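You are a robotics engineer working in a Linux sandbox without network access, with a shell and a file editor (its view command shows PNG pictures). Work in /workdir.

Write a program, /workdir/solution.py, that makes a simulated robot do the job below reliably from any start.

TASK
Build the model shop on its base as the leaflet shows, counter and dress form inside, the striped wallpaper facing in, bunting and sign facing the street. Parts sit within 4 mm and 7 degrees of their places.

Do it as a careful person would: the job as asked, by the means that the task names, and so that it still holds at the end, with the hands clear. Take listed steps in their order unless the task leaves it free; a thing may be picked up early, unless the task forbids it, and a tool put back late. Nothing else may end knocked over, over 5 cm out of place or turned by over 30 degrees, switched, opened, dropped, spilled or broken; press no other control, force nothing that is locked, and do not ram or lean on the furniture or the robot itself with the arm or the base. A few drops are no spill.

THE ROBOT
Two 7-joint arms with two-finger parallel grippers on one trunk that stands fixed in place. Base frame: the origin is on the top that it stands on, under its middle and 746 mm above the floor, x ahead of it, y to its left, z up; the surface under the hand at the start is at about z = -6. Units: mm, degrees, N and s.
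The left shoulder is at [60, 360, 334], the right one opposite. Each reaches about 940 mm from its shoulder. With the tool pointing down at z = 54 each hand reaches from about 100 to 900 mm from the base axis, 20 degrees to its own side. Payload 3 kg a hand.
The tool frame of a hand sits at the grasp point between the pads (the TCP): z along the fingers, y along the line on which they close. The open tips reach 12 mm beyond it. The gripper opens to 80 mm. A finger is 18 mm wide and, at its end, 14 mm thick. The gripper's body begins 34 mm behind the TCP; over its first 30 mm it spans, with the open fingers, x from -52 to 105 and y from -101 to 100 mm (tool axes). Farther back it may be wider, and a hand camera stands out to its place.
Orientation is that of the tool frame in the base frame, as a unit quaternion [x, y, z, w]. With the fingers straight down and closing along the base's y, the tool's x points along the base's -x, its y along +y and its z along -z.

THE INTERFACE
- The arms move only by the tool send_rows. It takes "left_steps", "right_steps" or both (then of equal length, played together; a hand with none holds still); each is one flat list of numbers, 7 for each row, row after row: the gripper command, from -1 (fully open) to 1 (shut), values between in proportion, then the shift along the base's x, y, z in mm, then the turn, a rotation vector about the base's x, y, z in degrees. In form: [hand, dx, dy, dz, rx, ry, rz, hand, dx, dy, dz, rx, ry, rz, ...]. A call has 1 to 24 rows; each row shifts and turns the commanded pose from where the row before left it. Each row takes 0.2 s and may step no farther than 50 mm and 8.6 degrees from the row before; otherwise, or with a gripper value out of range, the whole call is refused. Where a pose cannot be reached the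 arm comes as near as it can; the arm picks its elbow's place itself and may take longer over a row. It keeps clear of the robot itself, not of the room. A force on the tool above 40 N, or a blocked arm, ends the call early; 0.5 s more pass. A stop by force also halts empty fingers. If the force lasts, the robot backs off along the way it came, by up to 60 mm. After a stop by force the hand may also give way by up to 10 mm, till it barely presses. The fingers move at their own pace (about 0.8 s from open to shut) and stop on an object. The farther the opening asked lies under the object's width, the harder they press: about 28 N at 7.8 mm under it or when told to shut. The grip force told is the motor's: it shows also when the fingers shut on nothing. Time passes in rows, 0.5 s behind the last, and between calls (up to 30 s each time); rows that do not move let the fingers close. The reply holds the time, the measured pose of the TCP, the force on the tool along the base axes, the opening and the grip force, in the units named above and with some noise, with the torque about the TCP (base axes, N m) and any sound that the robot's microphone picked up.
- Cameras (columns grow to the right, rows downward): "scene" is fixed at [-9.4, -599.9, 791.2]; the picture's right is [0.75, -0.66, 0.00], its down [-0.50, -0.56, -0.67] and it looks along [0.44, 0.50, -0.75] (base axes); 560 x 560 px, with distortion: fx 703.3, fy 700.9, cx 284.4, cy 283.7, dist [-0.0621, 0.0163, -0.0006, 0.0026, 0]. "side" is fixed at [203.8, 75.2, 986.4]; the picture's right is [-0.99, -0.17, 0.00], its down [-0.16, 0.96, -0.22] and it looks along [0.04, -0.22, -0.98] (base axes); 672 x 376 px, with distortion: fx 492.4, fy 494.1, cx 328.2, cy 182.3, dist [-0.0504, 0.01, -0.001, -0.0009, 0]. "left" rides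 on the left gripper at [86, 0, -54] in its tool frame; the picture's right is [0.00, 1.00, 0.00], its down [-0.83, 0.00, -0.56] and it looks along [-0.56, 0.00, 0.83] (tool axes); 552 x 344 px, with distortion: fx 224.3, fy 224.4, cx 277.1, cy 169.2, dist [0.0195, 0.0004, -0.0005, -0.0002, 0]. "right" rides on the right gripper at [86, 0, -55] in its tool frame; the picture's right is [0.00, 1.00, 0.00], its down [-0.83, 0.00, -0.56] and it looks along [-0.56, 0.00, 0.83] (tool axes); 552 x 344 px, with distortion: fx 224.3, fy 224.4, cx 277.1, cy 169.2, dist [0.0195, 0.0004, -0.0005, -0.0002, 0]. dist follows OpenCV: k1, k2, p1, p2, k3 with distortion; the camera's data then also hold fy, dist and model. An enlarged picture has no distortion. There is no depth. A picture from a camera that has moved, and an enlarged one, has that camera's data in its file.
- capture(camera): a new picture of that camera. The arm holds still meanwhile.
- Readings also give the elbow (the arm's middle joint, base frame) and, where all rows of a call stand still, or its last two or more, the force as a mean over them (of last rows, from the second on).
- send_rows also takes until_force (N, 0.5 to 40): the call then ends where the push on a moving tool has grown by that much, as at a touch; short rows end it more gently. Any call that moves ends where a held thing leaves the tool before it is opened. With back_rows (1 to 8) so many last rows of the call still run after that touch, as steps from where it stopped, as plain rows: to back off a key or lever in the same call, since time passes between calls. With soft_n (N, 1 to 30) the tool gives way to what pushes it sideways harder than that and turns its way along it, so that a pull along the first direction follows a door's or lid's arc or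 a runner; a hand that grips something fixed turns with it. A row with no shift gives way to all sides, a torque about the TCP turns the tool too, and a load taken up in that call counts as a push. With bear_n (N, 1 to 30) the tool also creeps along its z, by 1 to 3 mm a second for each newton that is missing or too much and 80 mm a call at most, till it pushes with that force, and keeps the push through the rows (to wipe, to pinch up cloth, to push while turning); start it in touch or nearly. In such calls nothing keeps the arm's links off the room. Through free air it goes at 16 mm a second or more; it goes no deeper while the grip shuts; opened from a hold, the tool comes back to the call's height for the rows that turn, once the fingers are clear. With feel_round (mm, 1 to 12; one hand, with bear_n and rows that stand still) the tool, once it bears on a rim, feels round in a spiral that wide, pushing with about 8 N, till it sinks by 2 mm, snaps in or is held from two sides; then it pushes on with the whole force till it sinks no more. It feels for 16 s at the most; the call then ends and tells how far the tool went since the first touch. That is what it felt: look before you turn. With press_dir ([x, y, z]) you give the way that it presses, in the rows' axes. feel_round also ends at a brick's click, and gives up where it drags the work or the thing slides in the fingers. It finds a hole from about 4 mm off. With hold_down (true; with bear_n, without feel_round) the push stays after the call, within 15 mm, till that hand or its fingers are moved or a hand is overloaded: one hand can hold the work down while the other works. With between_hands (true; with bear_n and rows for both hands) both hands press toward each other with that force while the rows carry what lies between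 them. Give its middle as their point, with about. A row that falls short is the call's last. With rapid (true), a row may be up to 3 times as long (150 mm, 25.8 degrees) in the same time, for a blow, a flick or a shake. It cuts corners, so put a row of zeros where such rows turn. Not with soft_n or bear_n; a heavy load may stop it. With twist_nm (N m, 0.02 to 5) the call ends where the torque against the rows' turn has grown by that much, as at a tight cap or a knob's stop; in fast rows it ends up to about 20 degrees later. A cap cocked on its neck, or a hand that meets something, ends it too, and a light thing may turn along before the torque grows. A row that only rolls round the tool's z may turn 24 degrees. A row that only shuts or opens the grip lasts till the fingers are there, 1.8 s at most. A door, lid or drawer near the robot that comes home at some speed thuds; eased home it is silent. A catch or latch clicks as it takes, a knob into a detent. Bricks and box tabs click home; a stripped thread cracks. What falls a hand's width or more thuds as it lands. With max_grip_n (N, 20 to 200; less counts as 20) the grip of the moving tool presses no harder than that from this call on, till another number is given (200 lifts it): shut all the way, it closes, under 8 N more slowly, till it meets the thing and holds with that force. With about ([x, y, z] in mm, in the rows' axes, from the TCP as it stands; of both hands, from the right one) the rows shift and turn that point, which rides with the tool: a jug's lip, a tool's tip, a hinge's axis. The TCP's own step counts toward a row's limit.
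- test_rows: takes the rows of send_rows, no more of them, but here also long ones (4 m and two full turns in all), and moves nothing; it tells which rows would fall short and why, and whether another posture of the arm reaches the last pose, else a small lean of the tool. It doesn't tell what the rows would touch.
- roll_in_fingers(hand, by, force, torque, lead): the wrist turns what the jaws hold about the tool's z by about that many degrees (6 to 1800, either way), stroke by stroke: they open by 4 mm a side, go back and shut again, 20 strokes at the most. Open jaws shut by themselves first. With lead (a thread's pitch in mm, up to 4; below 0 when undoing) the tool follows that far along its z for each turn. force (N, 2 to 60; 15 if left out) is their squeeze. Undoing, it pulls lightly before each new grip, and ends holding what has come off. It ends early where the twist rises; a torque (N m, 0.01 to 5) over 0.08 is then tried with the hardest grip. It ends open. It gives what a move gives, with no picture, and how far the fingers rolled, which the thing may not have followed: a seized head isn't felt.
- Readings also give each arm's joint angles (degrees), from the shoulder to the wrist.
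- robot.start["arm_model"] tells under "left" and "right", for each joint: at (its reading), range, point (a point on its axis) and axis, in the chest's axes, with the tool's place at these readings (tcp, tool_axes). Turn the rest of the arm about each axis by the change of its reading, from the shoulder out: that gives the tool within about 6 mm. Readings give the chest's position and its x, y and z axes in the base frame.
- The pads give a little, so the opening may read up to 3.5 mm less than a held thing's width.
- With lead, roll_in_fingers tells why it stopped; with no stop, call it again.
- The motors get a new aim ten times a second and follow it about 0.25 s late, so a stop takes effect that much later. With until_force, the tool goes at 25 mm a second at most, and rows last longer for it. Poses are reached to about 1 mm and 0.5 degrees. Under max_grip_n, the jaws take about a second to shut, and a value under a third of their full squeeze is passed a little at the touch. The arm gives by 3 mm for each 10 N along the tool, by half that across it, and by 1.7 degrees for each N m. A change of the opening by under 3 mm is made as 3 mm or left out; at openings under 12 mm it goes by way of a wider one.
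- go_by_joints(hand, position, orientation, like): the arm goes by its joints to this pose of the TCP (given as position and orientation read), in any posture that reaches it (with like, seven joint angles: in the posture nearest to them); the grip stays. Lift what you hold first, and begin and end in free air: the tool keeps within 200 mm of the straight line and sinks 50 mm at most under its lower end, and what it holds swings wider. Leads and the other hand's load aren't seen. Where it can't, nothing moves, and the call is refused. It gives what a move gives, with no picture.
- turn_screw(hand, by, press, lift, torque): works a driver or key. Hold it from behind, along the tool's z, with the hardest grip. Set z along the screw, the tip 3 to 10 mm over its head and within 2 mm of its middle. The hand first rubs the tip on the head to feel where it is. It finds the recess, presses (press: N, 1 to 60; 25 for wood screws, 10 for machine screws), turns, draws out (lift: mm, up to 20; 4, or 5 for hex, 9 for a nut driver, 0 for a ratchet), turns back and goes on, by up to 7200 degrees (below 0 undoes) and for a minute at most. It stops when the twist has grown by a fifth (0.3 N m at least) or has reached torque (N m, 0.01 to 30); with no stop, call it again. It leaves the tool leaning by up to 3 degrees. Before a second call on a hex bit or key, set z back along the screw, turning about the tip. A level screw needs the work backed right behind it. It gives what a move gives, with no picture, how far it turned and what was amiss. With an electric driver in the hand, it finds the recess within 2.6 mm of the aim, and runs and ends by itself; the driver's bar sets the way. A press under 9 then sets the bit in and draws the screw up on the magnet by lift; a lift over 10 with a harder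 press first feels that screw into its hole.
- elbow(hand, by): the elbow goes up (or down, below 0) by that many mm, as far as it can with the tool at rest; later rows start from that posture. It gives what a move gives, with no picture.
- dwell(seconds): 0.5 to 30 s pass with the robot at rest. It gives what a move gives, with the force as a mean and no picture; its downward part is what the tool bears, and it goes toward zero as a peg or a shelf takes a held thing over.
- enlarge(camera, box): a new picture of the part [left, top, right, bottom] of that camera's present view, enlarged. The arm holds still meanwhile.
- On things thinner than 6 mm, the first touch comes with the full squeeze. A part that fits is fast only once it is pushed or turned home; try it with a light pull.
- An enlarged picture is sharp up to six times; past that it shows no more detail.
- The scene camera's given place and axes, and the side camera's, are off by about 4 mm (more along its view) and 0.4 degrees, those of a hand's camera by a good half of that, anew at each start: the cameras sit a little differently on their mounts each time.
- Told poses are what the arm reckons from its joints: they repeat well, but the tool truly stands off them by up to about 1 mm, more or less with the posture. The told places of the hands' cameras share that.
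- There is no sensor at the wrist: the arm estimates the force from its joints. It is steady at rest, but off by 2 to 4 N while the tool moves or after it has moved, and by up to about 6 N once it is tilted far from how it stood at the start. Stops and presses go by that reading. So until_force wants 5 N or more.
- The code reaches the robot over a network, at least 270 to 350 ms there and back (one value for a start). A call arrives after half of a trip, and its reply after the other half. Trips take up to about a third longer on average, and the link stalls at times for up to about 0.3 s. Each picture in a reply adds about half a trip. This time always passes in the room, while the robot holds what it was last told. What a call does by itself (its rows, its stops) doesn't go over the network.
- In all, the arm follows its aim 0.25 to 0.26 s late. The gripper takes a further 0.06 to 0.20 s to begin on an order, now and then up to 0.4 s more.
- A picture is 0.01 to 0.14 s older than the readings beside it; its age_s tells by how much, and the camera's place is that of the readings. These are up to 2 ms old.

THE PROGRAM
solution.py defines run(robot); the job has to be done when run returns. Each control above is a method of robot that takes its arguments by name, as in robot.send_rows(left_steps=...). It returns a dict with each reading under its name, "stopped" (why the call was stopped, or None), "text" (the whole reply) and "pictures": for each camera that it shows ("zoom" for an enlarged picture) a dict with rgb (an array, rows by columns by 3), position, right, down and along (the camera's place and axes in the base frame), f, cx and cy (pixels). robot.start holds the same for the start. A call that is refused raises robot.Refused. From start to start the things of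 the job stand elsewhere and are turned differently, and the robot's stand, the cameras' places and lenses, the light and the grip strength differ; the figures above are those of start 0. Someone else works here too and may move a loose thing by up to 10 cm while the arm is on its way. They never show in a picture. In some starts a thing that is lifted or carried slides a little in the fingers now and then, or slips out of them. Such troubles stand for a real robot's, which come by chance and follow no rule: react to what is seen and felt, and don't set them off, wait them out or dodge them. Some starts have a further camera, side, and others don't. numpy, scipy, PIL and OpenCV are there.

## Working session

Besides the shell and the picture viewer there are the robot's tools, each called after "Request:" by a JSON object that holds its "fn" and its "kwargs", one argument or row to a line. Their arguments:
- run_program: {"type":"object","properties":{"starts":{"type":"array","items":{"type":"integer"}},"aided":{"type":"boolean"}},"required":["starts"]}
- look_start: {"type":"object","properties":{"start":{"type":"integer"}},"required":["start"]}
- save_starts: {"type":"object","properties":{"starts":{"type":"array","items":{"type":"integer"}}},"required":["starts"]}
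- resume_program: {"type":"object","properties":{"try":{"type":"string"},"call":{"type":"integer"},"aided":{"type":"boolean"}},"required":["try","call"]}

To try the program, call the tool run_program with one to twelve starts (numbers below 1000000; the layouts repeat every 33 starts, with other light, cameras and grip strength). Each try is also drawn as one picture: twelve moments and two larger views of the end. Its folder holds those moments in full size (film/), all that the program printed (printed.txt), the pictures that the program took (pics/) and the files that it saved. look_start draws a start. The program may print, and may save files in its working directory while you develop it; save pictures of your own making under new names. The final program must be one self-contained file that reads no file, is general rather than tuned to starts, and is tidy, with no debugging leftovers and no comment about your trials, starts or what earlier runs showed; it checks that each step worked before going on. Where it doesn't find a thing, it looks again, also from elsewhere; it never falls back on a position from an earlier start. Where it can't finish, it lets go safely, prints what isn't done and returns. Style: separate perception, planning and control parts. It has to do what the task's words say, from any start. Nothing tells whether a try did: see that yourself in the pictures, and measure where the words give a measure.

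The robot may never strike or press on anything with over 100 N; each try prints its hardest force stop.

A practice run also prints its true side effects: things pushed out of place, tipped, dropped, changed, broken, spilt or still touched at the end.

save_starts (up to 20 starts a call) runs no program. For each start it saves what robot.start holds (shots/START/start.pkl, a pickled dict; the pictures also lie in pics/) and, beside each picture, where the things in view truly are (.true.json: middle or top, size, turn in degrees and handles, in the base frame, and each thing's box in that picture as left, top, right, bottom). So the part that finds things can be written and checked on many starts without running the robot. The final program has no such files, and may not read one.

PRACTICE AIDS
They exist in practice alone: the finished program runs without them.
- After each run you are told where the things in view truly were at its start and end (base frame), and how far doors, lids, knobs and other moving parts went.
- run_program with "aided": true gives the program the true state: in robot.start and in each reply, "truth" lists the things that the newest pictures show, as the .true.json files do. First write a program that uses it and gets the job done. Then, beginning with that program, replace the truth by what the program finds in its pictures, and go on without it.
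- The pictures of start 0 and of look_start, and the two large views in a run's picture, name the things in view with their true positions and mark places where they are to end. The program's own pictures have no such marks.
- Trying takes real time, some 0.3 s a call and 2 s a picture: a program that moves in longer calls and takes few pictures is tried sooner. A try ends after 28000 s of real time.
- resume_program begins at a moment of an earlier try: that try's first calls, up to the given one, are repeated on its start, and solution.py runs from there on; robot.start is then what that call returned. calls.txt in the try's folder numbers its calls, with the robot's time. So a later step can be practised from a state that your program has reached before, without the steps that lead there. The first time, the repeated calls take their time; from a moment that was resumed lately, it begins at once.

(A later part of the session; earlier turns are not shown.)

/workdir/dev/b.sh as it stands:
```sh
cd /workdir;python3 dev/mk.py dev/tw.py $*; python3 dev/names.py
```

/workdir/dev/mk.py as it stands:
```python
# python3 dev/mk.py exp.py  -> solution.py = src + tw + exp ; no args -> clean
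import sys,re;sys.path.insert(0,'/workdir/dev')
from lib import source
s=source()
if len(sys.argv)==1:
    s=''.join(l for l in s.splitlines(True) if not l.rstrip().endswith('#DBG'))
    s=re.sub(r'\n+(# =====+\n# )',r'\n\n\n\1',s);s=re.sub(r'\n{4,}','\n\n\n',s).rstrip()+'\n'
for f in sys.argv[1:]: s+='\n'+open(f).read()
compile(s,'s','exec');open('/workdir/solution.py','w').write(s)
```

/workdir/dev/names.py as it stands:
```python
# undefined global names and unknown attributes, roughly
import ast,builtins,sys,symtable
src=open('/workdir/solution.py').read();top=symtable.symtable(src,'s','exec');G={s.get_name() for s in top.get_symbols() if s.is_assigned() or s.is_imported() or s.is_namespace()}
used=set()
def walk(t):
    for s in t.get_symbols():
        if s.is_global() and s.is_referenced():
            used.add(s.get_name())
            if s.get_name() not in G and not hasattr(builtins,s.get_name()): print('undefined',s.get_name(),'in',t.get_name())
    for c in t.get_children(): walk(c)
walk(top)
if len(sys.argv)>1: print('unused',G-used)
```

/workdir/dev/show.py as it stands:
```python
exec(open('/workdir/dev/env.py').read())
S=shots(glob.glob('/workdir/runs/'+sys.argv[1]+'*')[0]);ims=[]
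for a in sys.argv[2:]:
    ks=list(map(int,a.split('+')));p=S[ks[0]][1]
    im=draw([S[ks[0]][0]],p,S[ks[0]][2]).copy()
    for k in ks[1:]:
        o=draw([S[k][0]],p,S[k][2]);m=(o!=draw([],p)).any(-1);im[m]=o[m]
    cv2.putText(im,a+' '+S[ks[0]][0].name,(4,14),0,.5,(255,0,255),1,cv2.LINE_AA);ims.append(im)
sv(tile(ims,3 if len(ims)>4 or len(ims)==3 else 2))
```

```bash
cd /workdir && grep -h '==== slide' runs/050_start121/log.txt; bash dev/b.sh; df -h /workdir | tail -1
```

```text
   252 ==== slide base [ 0. 50.] -105.0
   674 ==== slide roof [-13.81 -32.16] 0.0
/dev/vda        252G  7.5G   74G  10% /
```

Request:
{"fn": "run_program", "kwargs": {
  "starts": [128,129,130,131,132,160],
  "aided": true
}}

```text
start 128: the program ran to its end; ended at 1043 s after 607 calls; force stops 0; side effects: none; picture: runs/052_start128/film.png
truly, at the start (base frame, mm): shop base middle [315.0, -215.0, 5.0], turned -93.0 degrees; shop counter middle [375.0, -363.0, 15.0], turned 35.0 degrees; dress form stand middle [157.0, 108.0, 21.0], turned -174.0 degrees; dress form middle [247.0, -376.0, 15.0], turned 146.0 degrees; long shop wall middle [456.0, -18.0, 46.0], turned -94.0 degrees; short shop wall middle [315.0, 40.0, 46.0], turned -94.0 degrees; short shop wall middle [356.0, -59.0, 46.0], turned -94.0 degrees; gate panel middle [363.0, 31.0, 46.0], turned -94.0 degrees; window panel middle [408.0, -14.0, 46.0], turned -94.0 degrees; shop roof middle [445.0, -236.0, 7.0], turned -91.0 degrees; shop sign middle [267.0, 33.0, 21.0], turned -94.0 degrees; chimney middle [495.0, -123.0, 15.0], turned -144.0 degrees; rose pot middle [468.0, -358.0, 14.0], turned 1.0 degrees; rose pot middle [501.0, -77.0, 14.0], turned 82.0 degrees; street lamp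 middle [261.0, -52.0, 49.0], turned -94.0 degrees; shop leaflet middle [633.0, -247.0, 121.0], turned -86.0 degrees
truly, at the end (base frame, mm): shop base middle [314.0, -215.0, 5.0], turned -93.0 degrees; shop counter middle [344.0, -185.0, 20.0], turned 87.0 degrees; dress form stand middle [334.0, -247.0, 26.0], turned 164.0 degrees; dress form middle [334.0, -247.0, 52.0], turned 138.0 degrees; long shop wall middle [365.0, -218.0, 46.0], turned -93.0 degrees; short shop wall middle [343.0, -139.0, 46.0], turned 176.0 degrees; short shop wall middle [333.0, -295.0, 46.0], turned -3.0 degrees; gate panel middle [314.0, -164.0, 46.0], turned -93.0 degrees; window panel middle [309.0, -245.0, 46.0], turned -94.0 degrees; shop roof middle [338.0, -216.0, 92.0], turned -94.0 degrees; shop sign middle [322.0, -203.0, 110.0], turned -94.0 degrees; chimney middle [345.0, -276.0, 109.0], turned 86.0 degrees; rose pot middle [277.0, -193.0, 19.0], turned 85.0 degrees; rose pot middle [281.0, -130.0, 19.0], turned 76.0 degrees; street lamp middle [269.0, -296.0, 49.0], turned -94.0 degrees; spacer strip middle [162.0, -699.0, 9.0], turned -4.0 degrees
BAD [] 0

start 129: the program ran to its end; ended at 1096 s after 615 calls; force stops 0; side effects: none; picture: runs/052_start129/film.png
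truly, at the start (base frame, mm): shop base middle [329.0, -118.0, 2.0], turned -75.0 degrees; shop counter middle [210.0, -9.0, 10.0], turned 69.0 degrees; dress form stand middle [191.0, 120.0, 17.0], turned -31.0 degrees; dress form middle [141.0, -105.0, 11.0], turned -159.0 degrees; long shop wall middle [516.0, 159.0, 40.0], turned -69.0 degrees; short shop wall middle [372.0, 153.0, 40.0], turned -69.0 degrees; short shop wall middle [447.0, 84.0, 40.0], turned -69.0 degrees; gate panel middle [416.0, 165.0, 40.0], turned -69.0 degrees; window panel middle [473.0, 143.0, 40.0], turned -69.0 degrees; shop roof middle [500.0, -269.0, 4.0], turned -90.0 degrees; shop sign middle [332.0, 127.0, 17.0], turned -69.0 degrees; chimney middle [455.0, -37.0, 11.0], turned 156.0 degrees; rose pot middle [361.0, -270.0, 10.0], turned -27.0 degrees; rose pot middle [415.0, -337.0, 10.0], turned 129.0 degrees; street lamp middle [361.0, 51.0, 43.0], turned -69.0 degrees; shop leaflet middle [697.0, -118.0, 124.0], turned -84.0 degrees
truly, at the end (base frame, mm): shop base middle [328.0, -94.0, 2.0], turned 13.0 degrees; shop counter middle [293.0, -74.0, 16.0], turned -167.0 degrees; dress form middle [351.0, -68.0, 46.0], turned -123.0 degrees; long shop wall middle [318.0, -47.0, 40.0], turned 13.0 degrees; short shop wall middle [251.0, -88.0, 40.0], turned -78.0 degrees; short shop wall middle [396.0, -56.0, 40.0], turned 103.0 degrees; gate panel middle [281.0, -107.0, 40.0], turned 13.0 degrees; window panel middle [357.0, -90.0, 40.0], turned 13.0 degrees; shop roof middle [323.0, -72.0, 84.0], turned 13.0 degrees; shop sign middle [315.0, -90.0, 101.0], turned 13.0 degrees; chimney middle [376.0, -50.0, 100.0], turned -167.0 degrees; rose pot middle [259.0,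 -147.0, 15.0], turned -148.0 degrees; rose pot middle [318.0, -133.0, 15.0], turned -45.0 degrees; street lamp middle [414.0, -114.0, 43.0], turned -123.0 degrees; spacer strip middle [264.0, -731.0, 6.0], turned 3.0 degrees; spacer strip middle [262.0, -688.0, 6.0], turned 3.0 degrees
BAD [] 0

start 130: the program ran to its end; ended at 1172 s after 682 calls; force stops 0; side effects: none; picture: runs/052_start130/film.png
truly, at the start (base frame, mm): shop base middle [283.0, -195.0, 6.0], turned -103.0 degrees; shop counter middle [126.0, -58.0, 15.0], turned 55.0 degrees; dress form stand middle [426.0, -313.0, 21.0], turned 117.0 degrees; dress form middle [166.0, -253.0, 15.0], turned -80.0 degrees; long shop wall middle [372.0, 47.0, 45.0], turned -107.0 degrees; short shop wall middle [252.0, 133.0, 45.0], turned -107.0 degrees; short shop wall middle [269.0, 30.0, 45.0], turned -107.0 degrees; gate panel middle [295.0, 114.0, 45.0], turned -107.0 degrees; window panel middle [328.0, 61.0, 45.0], turned -107.0 degrees; shop roof middle [459.0, -217.0, 8.0], turned -3.0 degrees; shop sign middle [204.0, 137.0, 21.0], turned -107.0 degrees; chimney middle [184.0, -328.0, 15.0], turned 14.0 degrees; rose pot middle [423.0, -364.0, 14.0], turned -90.0 degrees; rose pot middle [352.0, -342.0, 14.0], turned -8.0 degrees; street lamp middle [180.0, 57.0, 48.0], turned -107.0 degrees; shop leaflet middle [658.0, -241.0, 130.0], turned -94.0 degrees
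truly, at the end (base frame, mm): shop base middle [333.0, -170.0, 6.0], turned -161.0 degrees; shop counter middle [371.0, -185.0, 20.0], turned 18.0 degrees; dress form stand middle [312.0, -199.0, 26.0], turned 92.0 degrees; dress form middle [313.0, -199.0, 51.0], turned -72.0 degrees; long shop wall middle [349.0, -216.0, 45.0], turned -161.0 degrees; short shop wall middle [412.0, -167.0, 45.0], turned 109.0 degrees; short shop wall middle [269.0, -216.0, 45.0], turned -71.0 degrees; gate panel middle [379.0, -149.0, 45.0], turned -161.0 degrees; window panel middle [304.0, -176.0, 45.0], turned -161.0 degrees; shop roof middle [340.0, -189.0, 90.0], turned -161.0 degrees; shop sign middle [346.0, -170.0, 107.0], turned -161.0 degrees; chimney middle [289.0, -218.0, 107.0], turned 19.0 degrees; rose pot middle [339.0, -128.0, 19.0], turned -59.0 degrees; rose pot middle [397.0, -108.0, 19.0], turned 89.0 degrees; street lamp middle [243.0, -159.0, 48.0], turned 154.0 degrees; book back board middle [291.0, -738.0, 21.0], turned -94.0 degrees
BAD [('roof', [-0.4, -2.6, -0.1], 0, 0)] 1

start 131: the program ran to its end; ended at 1036 s after 615 calls; force stops 0; side effects: none; picture: runs/052_start131/film.png
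truly, at the start (base frame, mm): shop base middle [285.0, -138.0, 4.0], turned 91.0 degrees; shop counter middle [158.0, -100.0, 12.0], turned 178.0 degrees; dress form stand middle [157.0, -218.0, 18.0], turned 129.0 degrees; dress form middle [267.0, -293.0, 13.0], turned -20.0 degrees; long shop wall middle [329.0, 156.0, 40.0], turned -55.0 degrees; short shop wall middle [199.0, 118.0, 40.0], turned -55.0 degrees; short shop wall middle [283.0, 72.0, 40.0], turned -55.0 degrees; gate panel middle [237.0, 139.0, 40.0], turned -55.0 degrees; window panel middle [294.0, 131.0, 40.0], turned -55.0 degrees; shop roof middle [468.0, -225.0, 6.0], turned 108.0 degrees; shop sign middle [169.0, 86.0, 18.0], turned -55.0 degrees; chimney middle [368.0, -252.0, 13.0], turned 20.0 degrees; rose pot middle [207.0, -276.0, 12.0], turned -175.0 degrees; rose pot middle [196.0, -339.0, 12.0], turned 38.0 degrees; street lamp middle [213.0, 23.0, 43.0], turned -55.0 degrees; shop leaflet middle [647.0, -148.0, 124.0], turned -88.0 degrees
truly, at the end (base frame, mm): shop base middle [287.0, -139.0, 4.0], turned 91.0 degrees; shop counter middle [262.0, -168.0, 17.0], turned -89.0 degrees; dress form stand middle [267.0, -113.0, 23.0], turned 145.0 degrees; dress form middle [267.0, -113.0, 46.0], turned 44.0 degrees; long shop wall middle [242.0, -139.0, 40.0], turned 91.0 degrees; short shop wall middle [267.0, -209.0, 40.0], turned 1.0 degrees; short shop wall middle [264.0, -70.0, 40.0], turned -179.0 degrees; gate panel middle [291.0, -185.0, 40.0], turned 91.0 degrees; window panel middle [289.0, -112.0, 40.0], turned 91.0 degrees; shop roof middle [266.0, -139.0, 81.0], turned 91.0 degrees; shop sign middle [281.0, -151.0, 97.0], turned 91.0 degrees; chimney middle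 [255.0, -88.0, 96.0], turned 91.0 degrees; rose pot middle [322.0, -155.0, 16.0], turned -79.0 degrees; rose pot middle [323.0, -212.0, 16.0], turned -4.0 degrees; street lamp middle [321.0, -64.0, 43.0], turned -59.0 degrees; spacer strip middle [216.0, -747.0, 9.0], turned 5.0 degrees
BAD [] 0

start 132: the program ran to its end; ended at 990 s after 590 calls; force stops 0; side effects: none; picture: runs/052_start132/film.png
truly, at the start (base frame, mm): shop base middle [209.0, -181.0, 2.0], turned 176.0 degrees; shop counter middle [185.0, 16.0, 11.0], turned -26.0 degrees; dress form stand middle [351.0, -349.0, 17.0], turned -163.0 degrees; dress form middle [481.0, -227.0, 12.0], turned 15.0 degrees; long shop wall middle [480.0, 95.0, 42.0], turned -78.0 degrees; short shop wall middle [329.0, 113.0, 42.0], turned -78.0 degrees; short shop wall middle [395.0, 28.0, 42.0], turned -78.0 degrees; gate panel middle [377.0, 117.0, 42.0], turned -78.0 degrees; window panel middle [432.0, 85.0, 42.0], turned -78.0 degrees; shop roof middle [458.0, -117.0, 4.0], turned 14.0 degrees; shop sign middle [283.0, 93.0, 17.0], turned -78.0 degrees; chimney middle [400.0, -410.0, 12.0], turned 180.0 degrees; rose pot middle [320.0, -71.0, 10.0], turned -118.0 degrees; rose pot middle [369.0, -298.0, 10.0], turned -177.0 degrees; street lamp middle [301.0, 9.0, 45.0], turned -78.0 degrees; shop leaflet middle [692.0, -119.0, 122.0], turned -91.0 degrees
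truly, at the end (base frame, mm): shop base middle [209.0, -181.0, 2.0], turned 176.0 degrees; shop counter middle [239.0, -211.0, 16.0], turned -4.0 degrees; dress form stand middle [177.0, -200.0, 23.0], turned 177.0 degrees; dress form middle [177.0, -201.0, 49.0], turned -28.0 degrees; long shop wall middle [205.0, -231.0, 42.0], turned 176.0 degrees; short shop wall middle [285.0, -210.0, 42.0], turned 86.0 degrees; short shop wall middle [129.0, -199.0, 42.0], turned -94.0 degrees; gate panel middle [261.0, -181.0, 42.0], turned 176.0 degrees; window panel middle [179.0, -175.0, 42.0], turned 176.0 degrees; shop roof middle [207.0, -205.0, 88.0], turned 176.0 degrees; shop sign middle [221.0, -188.0, 106.0], turned 176.0 degrees; chimney middle [148.0, -211.0, 106.0], turned 176.0 degrees; rose pot middle [295.0, -149.0, 16.0], turned -108.0 degrees; rose pot middle [231.0, -144.0, 16.0], turned -96.0 degrees; street lamp middle [129.0, -134.0, 45.0], turned -21.0 degrees; spacer strip middle [181.0, -711.0, 6.0], turned -3.0 degrees
BAD [] 0

start 160: the program ran to its end; ended at 2068 s after 1096 calls; force stops 0; side effects: none; picture: runs/052_start160/film.png
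truly, at the start (base frame, mm): shop base middle [239.0, -374.0, 1.0], turned 173.0 degrees; shop counter middle [460.0, -564.0, 10.0], turned 145.0 degrees; dress form stand middle [112.0, -154.0, 16.0], turned 155.0 degrees; dress form middle [250.0, -269.0, 10.0], turned -25.0 degrees; long shop wall middle [478.0, -133.0, 39.0], turned -114.0 degrees; short shop wall middle [371.0, -36.0, 39.0], turned -114.0 degrees; short shop wall middle [375.0, -138.0, 39.0], turned -114.0 degrees; gate panel middle [410.0, -59.0, 39.0], turned -114.0 degrees; window panel middle [436.0, -115.0, 39.0], turned -114.0 degrees; shop roof middle [367.0, -267.0, 3.0], turned -7.0 degrees; shop sign middle [325.0, -27.0, 16.0], turned -114.0 degrees; chimney middle [94.0, -501.0, 10.0], turned 174.0 degrees; rose pot middle [329.0, -514.0, 9.0], turned -120.0 degrees; rose pot middle [374.0, -336.0, 9.0], turned 131.0 degrees; street lamp middle [292.0, -101.0, 42.0], turned -114.0 degrees; book page middle [354.0, -719.0, 7.0], turned -95.0 degrees
truly, at the end (base frame, mm): shop base middle [262.0, -225.0, 1.0], turned 160.0 degrees; shop counter middle [282.0, -260.0, 15.0], turned -20.0 degrees; dress form stand middle [229.0, -234.0, 21.0], turned 139.0 degrees; dress form middle [229.0, -234.0, 46.0], turned 148.0 degrees; long shop wall middle [245.0, -271.0, 39.0], turned 160.0 degrees; short shop wall middle [324.0, -271.0, 39.0], turned 70.0 degrees; short shop wall middle [185.0, -221.0, 39.0], turned -110.0 degrees; gate panel middle [309.0, -238.0, 39.0], turned 160.0 degrees; window panel middle [237.0, -212.0, 39.0], turned 160.0 degrees; shop roof middle [254.0, -246.0, 83.0], turned 160.0 degrees; shop sign middle [271.0, -234.0, 100.0], turned 160.0 degrees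; chimney middle [198.0, -236.0, 100.0], turned -110.0 degrees; rose pot middle [349.0, -217.0, 14.0], turned -1.0 degrees; rose pot middle [292.0, -197.0, 14.0], turned 175.0 degrees; street lamp middle [200.0, -161.0, 42.0], turned -20.0 degrees; book cover middle [262.0, -711.0, 7.0], turned -95.0 degrees
BAD [] 0
```

```bash
cd /workdir && python3 dev/lg.py '052_*' | cut -c1-200 | head -120
```

```text
# 052_start128
 CAL (-2,-2,4 t0) c3 E:left 1.10 t0
# 052_start129
 CAL (-0,-6,1 t0) c3 E:left 1.04 t0 S:stan 0.78/0.45
684 gate left 1.1 L0.0: ^701 p7 p0 [083_cou 0.38/53]
1016 middle pot left 4.6 L30.0: ^1035 p-0 a0.53 [170_mid 0.41/90]
# 052_start130
 CAL (-3,-2,5 t0) c3 E:left 0.99 t1
257 roof right 1.4 L0 to None: [013_roo 0.21/256 (5,-52,-1 t0)] <roof LOST> w5 c6 E:roof 1.19 t0
737 gate right 1.2 L0.0: ^760 S p1 c:coun0.50
# 052_start131
 CAL (2,1,3 t0) c3 E:left 1.07 t0
# 052_start132
 c3 E:left 1.02 t0 S:midd 0.77/0.50
758 lamp left 0.7 L0.0: ^772 S [131_lam 0.77/116 (-0,-2,-2 t1)] p11 [133_lam 0.77/116 (-1,-2,-3 t1)] p8 p0
# 052_start160
 S:rack 0.71/0.35 c3 E:rack 1.02 t0 S:coun 0.71/0.47 c4 E:coun 1.04 t1 S:dres 0.69/0.42 c5 E:dres 1.08 t2 S:left 0.77/0.75 c6 E:left 0.86 t1 S:midd 0.72/0.47 S:chim 0.77/0.48 (2,3,-1 t0) S:stan 0.62/0
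502 roof right 3.8 L-12 to None: [021_roo 0.38/232] <roof LOST> w12 c13 E:roof 1.16 t0
574 roof right 3.8 L12 to None: [023_roo 0.32/219] <roof LOST> w14 c15 E:roof 1.15 t1
953 long wall left 1.5 L12.0: ^968 DROP972 <long wall LOST> w18 c19 E:long 1.03 t1 f-0.25 f+0.01
1369 chimney right 9.3 L-50 to None: [131_chi 0.45/46 (2,3,-1 t0)] [132_chi 0.06/70 (2,3,-1 t0)] <chimney LOST> w20 c21 E:chim 0.99 t1 (4,-0,0 t0)
1435 chimney right 12.3 L-50 to None: [134_chi 0.35/71] <chimney LOST> w22 c23 E:chim 0.98 t1 (4,-1,1 t0)
1722 left pot right 4.1 L30.0: ^1746 <left pot has slid in fingers>
1853 middle pot right 4.4 L30.0: [197_mid 0.33/242] <middle pot LOST> w24 c25 E:midd 0.96 t1
1936 middle pot right 4.7 L30.0: ^1958 S p7 p7 p-1
```

```bash
cd /workdir && awk '$1<=660' runs/052_start160/log.txt | cut -c1-190; echo; grep -h calibrated runs/05[012]*/log.txt | cut -c1-150
```

```text
    34 suspected [ 1.  -0.7 -0. ] tilt 0
    91   saved 1 cal
    91   shares [0.84, 0.88, 0.99, 0.99, 0.99, 0.73, 0.73] [6.1, 7.6, 8.5, 8.5, 8.5, 15.5, 15.8]
    91 calibrated right 6 1.02 [ 1.37  2.63 -1.74 -0.06 -0.15 -0.13] [ 0.3  0.8 -0.3] tilt 0
   128   saved 2 cal
   128   shares [0.98] [8.5]
   128 calibrated left 6 1.018 [-0.81 -0.1  -0.41  0.16 -0.02 -0.01] [ 1.   0.1 -0.4] tilt 0
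   128 sighted rack 0.711 0.348 [ 0.5  0.4 -0.4] tilt 0
   158   saved 3 close
   158 examined rack 1.018 0.0 [ 0.3  0.7 -0.4] tilt 0
   158 sighted roof 0.941 0.498 [ 1.4 -0.4 -0.4] tilt 0
   158 sighted counter 0.711 0.469 [ 0.5  2.7 -0.3] tilt 0
   189   saved 4 close
   189 examined counter 1.04 0.635 [0.4 0.5 1. ] tilt 0
   189 sighted dress form 0.692 0.419 [ 1.4 -0.  -1. ] tilt 0
   215   saved 5 close
   215 examined dress form 1.082 1.531 [ 0.2  1.3 -0.7] tilt 0
   215 sighted left pot 0.767 0.749 [ 0.8  2.4 -1.4] tilt 0
   244   saved 6 close
   244 examined left pot 0.861 0.532 [ 0.7  0.9 -0.2] tilt 0
   244 sighted middle pot 0.72 0.466 [ 0.9  1.6 -1.4] tilt 0
   244 sighted chimney 0.773 0.479 [ 2.   3.  -0.8] tilt 0 !!! tool [-2.1  3.  -0.5]
   244 sighted stand 0.622 0.471 [ 1.2 -1.3 -0.4] tilt 0
   282   saved 7 close
   282 examined stand 0.786 0.21 [-0.5 -0.5  0.3] tilt 0
   306   saved 8 close
   306 examined stand 0.455 0.888 [-218.  -361.4    1. ] tilt 0 !!! tool [-419.7  -44.2    1.2]
   327   saved 9 close
   327 examined stand 0.441 0.0 [-224.5 -436.9   -0.4] tilt 0 !!! tool [-461.   169.7    2.9]
   358   saved 10 close
   358 examined stand 0.632 119.013 [-279.2  -15.5  -97.5] tilt 0 !!! tool [-132.4 -245.9   98.5]
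   358   saved 11 survey
   358 ==== counter right 6.044 lean 22.0 to base
   374 GO off 12.114 None [ 41.   2. -34. 158.  39.  21. -69.] [28.8, 1.7, -22.2, 158.2, 37.7, 20.9, -67.9]
   377   fit 001_counter 0.94/65 [1.47 1.05 0.62 0.04 0.06 0.57] true-est [-1.1 -0.6  0.4] tilt 0
   380   fit 002_counter 0.93/132 [ 0.09 -0.12  0.34  0.09  0.13 -0.1 ] true-est [-1.2 -0.4  0.7] tilt 0
   383   fit 003_counter 0.87/144 [ 0.49 -0.32 -0.08  0.06  0.09 -0.09] true-est [-1.7 -0.1  1.1] tilt 0
   387 shut 17.6 18.33 [ 1.  -2.5  0.3]
   387 lift
   391 REFUSED go_by_joints {'hand': 'right', 'position': [384.9, -388.7, 113.4], 'like': [27.8, -7.1, -39.0, 164.2, 32.4, 31.0, -111.5], 'orientation': [-0.6, 0.8, 0.2, 0.1]} it found no wa
   399   fit 004_counter 0.78/67 [-0.97  0.04  0.18 -0.18  0.54  0.35] true-est [-0.4  1.  -0.8] tilt 0
   399   fit 005_base 1.00/351 [ 0.25 -1.27  0.18 -0.    0.15  0.31] true-est [ 0.8  1.3 -0.5] tilt 0
   410   fit 006_counter 0.79/66 [ 0.26 -0.04  0.42  0.05  1.08  0.3 ] true-est [-1.2  0.2 -0.3] tilt 1
   410   fit 007_base 1.00/360 [ 0.57  0.99 -0.29  0.09  0.09  0.05] true-est [ 0.2  0.3 -0.1] tilt 0
   416   REPLY send_rows ['stopped in row 15 (right hand): the ']
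   416 pushed 0 6.0 0.091 [-0.54  0.31]
   422   fit 008_base 1.00/280 [-0.57 -1.04  0.29 -0.02  0.16 -0.05] true-est [ 0.8  1.4 -0.7] tilt 0
   422   fit 009_counter 0.85/55 [-0.03  0.17  0.16  0.11  0.06 -0.21] true-est [ 0.4  1.2 -0.5] tilt 0
   422 confirm counter 0.855
   422 ==== dress form left 1.333 lean 0.0 to None
   444   fit 010_dress_form 0.75/128 [-0.48  0.53  0.65  0.01  0.    0.  ] true-est [ 0.7  0.8 -1.4] tilt 0
   447   fit 011_dress_form 0.69/268 [ 0.01 -0.01  0.61 -0.01 -0.01  0.  ] true-est [ 0.7  0.8 -1.3] tilt 0
   450   fit 012_dress_form 0.83/274 [ 0.78 -0.36  1.24 -0.09 -0.13  0.  ] true-est [-0.1  1.1 -2. ] tilt 0
   454 shut 15.6 18.33 [-0.6 -1.3  2.8]
   454 lift
   462   fit 013_dress_form 0.81/116 [-0.28 -0.19  0.88  0.2   0.71  0.  ] true-est [-0.3  0.4 -1.6] tilt 0
   472 GO off 7.774 None [   1.    1.   32.  127.   15.   67. -165.] [-6.7, 1.8, 39.5, 126.4, 14.3, 67.4, -164.8]
   474   fit 014_dress_form 0.72/327 [-0.08  0.03  0.07 -0.12  0.2   0.   -1.19  0.45  0.53 -0.26  1.34  0.61] true-est [-0.4  0.6 -1.7] tilt 0
   474   fit 015_dress_form 0.72/327 [-0.08  0.03  0.07 -0.12  0.2   0.   -1.19  0.45  0.53 -0.26  1.34  0.61] true-est [-0.4  0.6 -1.7] tilt 0
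   474   fit 016_dress_form 0.72/327 [-0.08  0.03  0.07 -0.12  0.2   0.   -1.19  0.45  0.53 -0.26  1.34  0.61] true-est [-0.4  0.6 -1.7] tilt 0
   474 inspected 0.75 [0.17 0.04 0.08] [ 0.14 -0.19  0.  ]
   492   fit 017_dress_form 0.76/116 [-0.12 -0.02  0.04 -0.07 -0.5  -0.  ] true-est [-0.7  0.4 -1.8] tilt 1
   496   REPLY send_rows ['stopped in row 6 (left hand): the fo']
   496 pushed 0 6.0 0.557 [0.15 0.32]
   502   fit 018_dress_form 0.75/128 [-1.19 -0.34  0.36 -0.01 -0.03  0.  ] true-est [ 0.2  0.3 -1.4] tilt 0
   502   fit 019_dress_form 0.88/129 [-0.35  0.43  0.57  0.87  0.57  0.  ] true-est [-0.1  0.3 -1.6] tilt 0
   502 confirm dress form 0.885
   502 ==== roof right 3.893 lean -12.0 to None
   515   fit 020_roof 1.00/116 [ 0.48 -0.31 -0.27 -0.    0.01  0.35] true-est [ 0.9 -0.1 -0.1] tilt 0
   518   fit 021_roof 0.38/232 [ 0.15  0.02 -0.3   0.01  0.01  0.01] true-est [ 0.8 -0.1 -0.1] tilt 0
   518 TROUBLE the roof is not where it was
   538   saved 12 wide
   574   saved 13 close
   574 examined roof 1.155 0.485 [ 1.  -0.2  0.9] tilt 0
   574 ==== roof right 3.878 lean 12.0 to None
   593   fit 022_roof 1.00/100 [ 0.79 -0.33  1.06  0.01  0.05 -0.07] true-est [ 0.2  0.1 -0.2] tilt 0
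   596   fit 023_roof 0.32/219 [0.08 0.68 1.03 0.03 0.11 0.05] true-est [ 0.1 -0.5 -0.2] tilt 0
   596 TROUBLE the roof is not where it was
   620   saved 14 wide
   657   saved 15 close
   657 examined roof 1.151 0.538 [ 0.9 -0.3  1. ] tilt 0
   657 ==== roof left 4.712 lean -22.0 to None

   177 calibrated right 6 0.977 [-0.24  0.52  0.03  0.36  0.16  0.15] [-0.7 -0.1 -0.3] tilt 0
   211 calibrated left 6 0.978 [ 0.57 -1.79 -0.75 -0.01 -0.18  0.03] [-0.6  0.  -0.3] tilt 0
   182 calibrated right 6 0.929 [-1.52 -0.87  1.7  -0.12  0.14  0.11] [ 1.  -0.4  0.4] tilt 0
   216 calibrated left 6 0.927 [-2.92 -1.99 -0.14 -0.3  -0.09  0.21] [ 0.6 -0.4  0.5] tilt 0
    91 calibrated right 6 0.988 [ 1.01  4.19  4.57  0.18 -0.15 -0.09] [ 0.8 -0.3  1.2] tilt 0
   119 calibrated left 4 0.987 [-2.34 -0.75 -1.24  0.14  0.01  0.15] [0.8 0.4 0.8] tilt 0
    93 calibrated right 6 0.969 [-0.02 -0.58  0.77  0.21 -0.01  0.2 ] [-0.  -0.7  0.7] tilt 0
   128 calibrated left 6 0.969 [ 0.47 -0.61 -3.2   0.18  0.23 -0.06] [ 0.3 -0.1  0.6] tilt 0
    86 calibrated right 6 1.009 [ 0.53  2.22 -1.77  0.05  0.15  0.2 ] [0.6 0.2 0.2] tilt 0
   119 calibrated left 6 1.01 [-0.13 -1.08 -0.74 -0.08 -0.16  0.04] [0.4 0.6 0.3] tilt 0
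    83 calibrated right 6 0.942 [-3.76 -0.24  2.87 -0.01 -0.01 -0.03] [ 0.2 -0.2  0.2] tilt 0
   115 calibrated left 6 0.94 [-1.91 -0.34 -3.53 -0.09  0.38  0.14] [1.1 0.  0.2] tilt 0
    83 calibrated right 6 1.071 [ 0.02 -1.6   2.22 -0.08  0.11 -0.06] [ 0.5 -0.2  2.4] tilt 0
   200 calibrated right 6 1.074 [-0.23 -1.64  1.53 -0.13  0.13 -0.1 ] [0.8 0.1 2.3] tilt 0
   230 calibrated left 6 1.074 [-0.05 -0.47  0.54  0.06 -0.04 -0.03] [-0.5 -0.5  1. ] tilt 0
   182 calibrated right 6 1.032 [-0.16  2.56 -1.01  0.27 -0.19  0.03] [-0.4  0.5 -0.3] tilt 0
   212 calibrated left 6 1.032 [-2.08 -2.65 -3.25  0.19 -0.2  -0.04] [-0.2 -0.4 -0.1] tilt 0
    96 calibrated right 6 0.934 [-0.57  0.88  4.77  0.05 -0.13 -0.02] [-0.3 -0.5 -0.1] tilt 0
   132 calibrated left 6 0.933 [-4.01 -0.54  0.67  0.19  0.02  0.18] [ 0.2 -0.1  0.1] tilt 0
    84 calibrated right 6 1.025 [ 1.24 -1.33  2.11 -0.05 -0.03 -0.04] [-1.1 -0.3 -0.1] tilt 0
   115 calibrated left 6 1.026 [-1.64 -2.22 -0.34  0.05  0.15  0.03] [ 0.1 -0.4 -0.2] tilt 0
    90 calibrated right 6 1.027 [ 1.15  0.2  -0.21 -0.13  0.13 -0.03] [ 0.6 -0.4  0.4] tilt 0
   122 calibrated left 6 1.026 [ 0.15  0.1  -0.08 -0.14  0.18 -0.19] [0.7 0.2 0.6] tilt 0
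    91 calibrated right 6 1.019 [ 0.4   0.98 -1.36 -0.02 -0.13  0.1 ] [ 0.9 -0.2  0.2] tilt 0
   129 calibrated left 6 1.018 [-1.45  1.02  0.04 -0.17 -0.07 -0.03] [ 1.  -0.3  0.3] tilt 0
    86 calibrated right 6 1.067 [0.12 0.4  3.94 0.07 0.08 0.15] [ 0.6  0.4 -0.8] tilt 0
   121 calibrated left 6 1.067 [-1.79 -0.62 -1.91  0.01 -0.25 -0.1 ] [ 0.3  0.1 -0.4] tilt 0
    96 calibrated right 6 1.016 [-1.45  1.42  4.27  0.06 -0.01  0.2 ] [-0.5 -0.8  0.2] tilt 0
   130 calibrated left 6 1.016 [-2.13 -1.08 -1.27  0.24  0.13  0.2 ] [-0.4 -1.4  0.5] tilt 0
    90 calibrated right 6 1.041 [ 0.57  3.15 -1.29 -0.   -0.03  0.06] [-0.4 -0.3 -0.1] tilt 0
   122 calibrated left 6 1.039 [-1.   -0.76 -3.51  0.07  0.02  0.08] [-0.  -0.   0.3] tilt 0
    88 calibrated right 6 0.951 [ 0.68 -0.76 -4.52  0.06  0.06 -0.07] [-0.4 -0.2  0.7] tilt 0
   120 calibrated left 6 0.951 [ 0.19 -0.07 -1.24 -0.06  0.11  0.11] [-0.1 -0.2  0.4] tilt 0
    92 calibrated right 6 1.069 [ 0.17  0.99  3.6  -0.1   0.04  0.17] [ 0.1  0.4 -0.3] tilt 0
   123 calibrated left 6 1.07 [-1.88 -2.4   0.45  0.01  0.13  0.27] [-0.3  0.1 -0. ] tilt 0
    91 calibrated right 6 1.02 [ 1.37  2.63 -1.74 -0.06 -0.15 -0.13] [ 0.3  0.8 -0.3] tilt 0
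   128 calibrated left 6 1.018 [-0.81 -0.1  -0.41  0.16 -0.02 -0.01] [ 1.   0.1 -0.4] tilt 0
```

```bash
cd /workdir && grep -n 'roof\|centre\|====' runs/052_start130/log.txt | awk '$2>=800' | cut -c1-170; sed -n '/^def fit_mount/,/^def /p' dev/src/32_edges.py; sed -n '120,140p' dev/tw.py
```

```text
199:   808 ==== roof left 2.41 lean 0.0 to base
200:   819   fit 100_roof 1.00/128 [ 0.04 -0.4  -0.1   0.01 -0.01 -0.06] true-est [-0.9 -0.1  0.4] tilt 0
201:   822   fit 101_roof 1.00/256 [ 0.02 -0.03 -0.05  0.01 -0.04 -0.01] true-est [-0.9 -0.1  0.3] tilt 0
202:   825   fit 102_roof 0.93/244 [ 0.3  -0.01 -0.4   0.02 -0.05 -0.02] true-est [-1.2 -0.1  0.7] tilt 0
205:   837   fit 103_roof 0.95/125 [-0.78 -0.49 -0.22 -0.05 -0.01  0.12] true-est [0.4 0.  0.4] tilt 0
207:   844   fit 105_roof 0.95/125 [ 0.04 -0.01 -0.01  0.03  0.01  0.01] true-est [ 0.7 -0.1  0.6] tilt 0
211:   854   fit 107_roof 0.98/128 [ 0.91 -0.01 -0.23  0.03 -0.05  0.03] true-est [ 0.4 -0.2  0.4] tilt 0
212:   854   fit 108_roof 0.97/128 [ 0.02  0.05 -0.27  0.18  0.15  0.02] true-est [ 0.4 -0.2  0.5] tilt 0
213:   854 confirm roof 0.972
214:   854 ==== chimney left 3.567 lean 30.0 to roof
221:   874   fit 113_roof 1.00/80 [ 0.03 -0.34 -0.02 -0.   -0.02  0.01] true-est [0.3 0.1 0.2] tilt 0
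223:   881   fit 115_roof 0.96/100 [-0.03  0.17  0.    0.01 -0.1   0.05] true-est [ 0.4 -0.1  0.2] tilt 0
226:   887   fit 116_roof 0.99/52 [-0.16 -0.63 -0.07  0.01 -0.06 -0.09] true-est [0.5 0.6 0.3] tilt 0
227:   887 centre [-0.75  0.81] 0.007
228:   894   fit 117_roof 1.00/39 [-0.41 -0.02 -0.32  0.01 -0.03 -0.14] true-est [0.7 0.8 0.5] tilt 0
231:   894 ==== sign right 2.468 lean 12.0 to roof
238:   923   fit 123_roof 0.98/126 [ 0.72  0.74  0.65  0.01 -0.04 -0.02] true-est [-0.1  0.  -0.4] tilt 0
240:   930   fit 125_roof 0.98/84 [-0.01 -0.1   0.75  0.02 -0.05 -0.01] true-est [-0.   0.1 -0.5] tilt 0
244:   936   fit 127_roof 0.96/96 [ 0.18  0.36  0.46  0.01 -0.04 -0.03] true-est [-0.2 -0.2 -0.3] tilt 0
247:   946   fit 128_roof 0.97/63 [-0.1   0.12  0.45  0.02 -0.06  0.29] true-est [-0.1 -0.3 -0.2] tilt 0
248:   946 centre [-0.38 -1.1 ] -0.095
249:   953   fit 129_roof 0.86/92 [-0.3   2.58  0.78  0.01 -0.03  0.14] true-est [-0.4 -0.8 -0.6] tilt 0
252:   953 ==== lamp left 1.644 lean -12.0 to base
267:  1004 ==== left pot right 4.745 lean 40.0 to base
287:  1068 ==== middle pot left 6.398 lean 30.0 to base
305:  1150   fit 160_roof 0.95/93 [-0.37  0.59  0.36 -0.09 -0.16 -0.21] true-est [-0.9  0.5 -0.2] tilt 0
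306:  1150   fit 161_roof 0.73/62 [ 0.24  0.91 -0.21 -0.68  0.99  0.37] true-est [-0.2  1.2  0.4] tilt 0
307:  1150   fit 162_roof 0.98/64 [ 0.79  0.27  0.17 -0.26 -0.02 -0.04] true-est [0.3 0.6 0. ] tilt 0
308:  1150 confirm roof 0.981
335:  1166 END roof [-0.4 -2.6 -0.1] 0 0.0
def fit_mount(base, pictures, base_sigmas, rise):
    """(fit, base, camera's error on its hand) by pictures all round the base, which is first taken that much higher."""
    twin, start, mount = copy.copy(base), shifted(base.pose, rise * UP), np.zeros(6)
    views = [(twin, copy.copy(picture), None) for picture in pictures]

    def place(values):
        twin.pose, twin.scale, mount[:] = start @ pose(*values[:6]), base.scale * (1 + values[6]), values[7:13]
        for (_, view, _), picture, error in zip(views, pictures, values[13:].reshape(-1, 6)):
            view.told, view.mount = picture.told @ pose(*error), mount

    sigmas = base_sigmas + [2] * 3 + [0.25] * 3 + ([0.3] * 3 + [0.06] * 3) * len(pictures)
    return fit_edges(views, place, sigmas, (7, 4, 2.5, 1.5, 0.8, 0.5)), twin, mount

    except Trouble as e: note('report',e)
    T=list(robot.seen.values());t=[t for t in T if t['name']=='shop base'][0];s=W.base.scale
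    B=pose(*t['centre'],rz=t['yaw'])@pose(z=7*s);V=World();V.set_scale(s);V.base.pose=B;bad=[]
    for p in V.parts:
        p.pose=V.seated_pose(p);c=p.at(z=p.shape.top/2)[:3,3];C=[t for t in T if t['name']==NAMES[p.name]]
        if not C: note('END',p.name,'unseen');continue
        t=min(C,key=lambda t:norm(t['centre']-c));d=(t['centre']-c)@B[:3,:3];dy=min(abs(wrap(t['yaw']-yaw_of(B)-a)) for a in p.turns)*(not p.shape.round)
        note('END',p.name,d.round(1),t['tilt'],dy)
        if norm(d)>2.6 or t['tilt']>4 or dy>4: bad.append((p.name,d.round(1).tolist(),t['tilt'],round(dy)))
    print('BAD',bad[:2],len(bad))
def EXPERIMENT(*a): pass
```

```bash
cd /workdir && sed -n '/^def match_edges/,/^def fit_mount/p' dev/src/32_edges.py; python3 dev/show.py 052_start160 20 21 22 23 131 132 134 196 197; grep -h 'END roof' runs/0[3-5]*/log.txt | sed 's/.*\[//;s/\].*//' | awk '{print sqrt($1*$1+$2*$2+$3*$3)}' | sort -n | awk '{a[NR]=$1} END{print NR; for(i=NR-12;i<=NR;i++) printf "%.1f ",a[i]; print "median",a[int(NR/2)]}'
```

```text
def match_edges(thing, picture, edges, reach):
    """Look up to reach mm across each edge for it: pixels found, normals, weights, and pixels for each mm."""
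    pixels, normals, density = normals_in_picture(thing, picture, edges)
    span = np.maximum(reach * density, 2.5)
    offsets, strength = edge_profiles(picture, pixels, normals, edges.dark.any(1), span.max())
    before, here, after = strength[:, :-2], strength[:, 1:-1], strength[:, 2:]
    away = offsets[1:-1] / span[:, None]
    merit = np.sqrt(here) * np.exp(-away ** 2) * ((here >= before) & (here > after) & (np.abs(away) <= 1))
    pick = np.arange(len(edges)), merit.argmax(1)
    before, here, after = before[pick], here[pick], after[pick]
    offset = offsets[1:-1][pick[1]] + 0.25 * (before - after) / np.minimum(before - 2 * here + after, -1e-6)
    weights = np.clip((here - 0.04) / 0.16, 0, 1) * (merit[pick] > 0)
    return pixels + np.clip(offset, -span, span)[:, None] * normals, normals, weights, density


@dataclass
class Fit:
    """met tells, for each view and each point on its edges, whether the picture has an edge there."""
    values: np.ndarray
    met: list

    @property
    def share(self):
        return sum(map(sum, self.met)) / (sum(map(len, self.met)) + 15)

    @property
    def support(self):
        """How many more points are met than missed."""
        return sum((2 * met - 1).sum() for met in self.met)

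    @property
    def worst_share(self):
        return min((met.mean() for met in self.met if len(met) > 20), default=1.0)


def fit_edges(views, place, sigmas, reaches):
    """Find the values that lay things' edges on those of the pictures.

    views: (thing, picture, blockers); place(values) sets poses, scales or mounts; sigmas: how well the
    values, which begin at 0, are known before.
    """
    values, sigmas = np.zeros(len(sigmas)), np.asarray(sigmas, float)
    for reach in reaches:
        place(values)
        matches = []
        for thing, picture, blockers in views:
            edges = visible_edges(thing, picture, blockers)
            if len(edges):
                matches.append((thing, picture, edges.points, *match_edges(thing, picture, edges, reach)))
        if not matches:
            return Fit(values, [])
        found = np.concatenate([match[5] for match in matches])
        noise = np.concatenate([np.hypot(0.12 * reach + 0.05, 0.4 / match[6]) for match in matches])

        def misses(trial):
            place(trial)
            return np.concatenate([
                dot(picture.project(apply(thing.pose, points * thing.scale)) - pixels, normals) / density
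                for thing, picture, points, pixels, normals, _, density in matches]) / noise

        miss = misses(values)
        slopes = np.array([misses(values + step) - miss for step in np.diag(sigmas) * 1e-3]).T * 1e3
        change = np.zeros(len(values))
        for _ in range(6):
            weighted = slopes.T * found / (1 + ((miss + slopes @ change) / 2) ** 2) ** 2 / 3
            information = weighted @ slopes + np.eye(len(values))
            change = -np.linalg.solve(information, weighted @ miss + values / sigmas)
        values = values + change * sigmas
    met = found * (np.abs(misses(values)) < 2.5)
    return Fit(values, np.split(met, np.cumsum([len(match[5]) for match in matches])[:-1]))


def fit_pose(thing, pictures, sigmas, blockers, reaches, frame, shake=0.0):
    """Refine a thing's pose.

    sigmas: x, y, z, rx, ry, rz in the frame; shake: how far off the places of the pictures but the first may be.
    """
    start = inverse(frame) @ thing.pose
    spin = start[:3, 2] * thing.shape.round
    shaken = [(picture, picture.told) for picture in pictures[1:] if shake]

    def place(values):
        thing.pose = frame @ pose(*values[:3], *(values[3:6] - spin * (spin @ values[3:6]))) @ start
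        for (picture, told), error in zip(shaken, values[6:].reshape(-1, 3)):
            picture.told = shifted(told, error)

    sigmas = np.r_[np.maximum(sigmas, 1e-4), np.full(3 * len(shaken), shake)]
    fit = fit_edges([(thing, picture, blockers) for picture in pictures], place, sigmas, reaches)
    for picture, told in shaken:
        picture.told = told
    return fit


def fit_standing(thing, pictures, blockers, reaches):
    """Refine the pose of a thing that rests on a level; height and tilt take up the arm's own errors."""
    return fit_pose(thing, pictures, (3, 3, 0.8, 0.1, 0.1, 3), blockers, reaches, pose(*thing.pose[:3, 3]))


def fit_held(part, tool, pictures, sigmas, blockers, reaches, sags=(0,), swings=(0,)):
    """Refine the pose of a held part, which may have sagged and swung between the pads, and rolled if it is round."""
    pads = tool @ pose(z=PAD_MIDDLE, ry=np.degrees(np.arctan2(tool[2, 0], tool[2, 2])))
    deepest = min(tool_gap(blockers, part.box(), part.pose), 0) - 2
    slips = [pose(z=-sag, ry=swing) for sag, swing in itertools.product(sags, swings)]
    slips += [pose(rx=roll) for roll in (-6, 6, -13, 13) if part.shape.round]
    guesses, found = [pads @ slip @ inverse(pads) @ part.pose for slip in slips] + [tool @ part.hold.first], []
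    for part.pose in guesses:
        loose = (0, 0, 1.5 * bool(found), 2.0 * part.shape.round, 0, 0)
        fit = fit_pose(part, pictures, np.maximum(sigmas, loose), blockers, reaches, pads, shake=0.5)
        if not found or tool_gap(blockers, part.box(), part.pose) > deepest:
            found.append((fit.support - 12 * bool(found), fit, part.pose))
    _, fit, part.pose = max(found, key=first)
    if fit is not found[0][1]: note("SAG", found[0][0], fit.support)  #DBG
    return fit


def fit_mount(base, pictures, base_sigmas, rise):
78
2.0 2.6 7.3 137.4 148.6 162.5 166.9 175.2 200.7 239.7 254.3 274.6 313.5 median 1.04403
```

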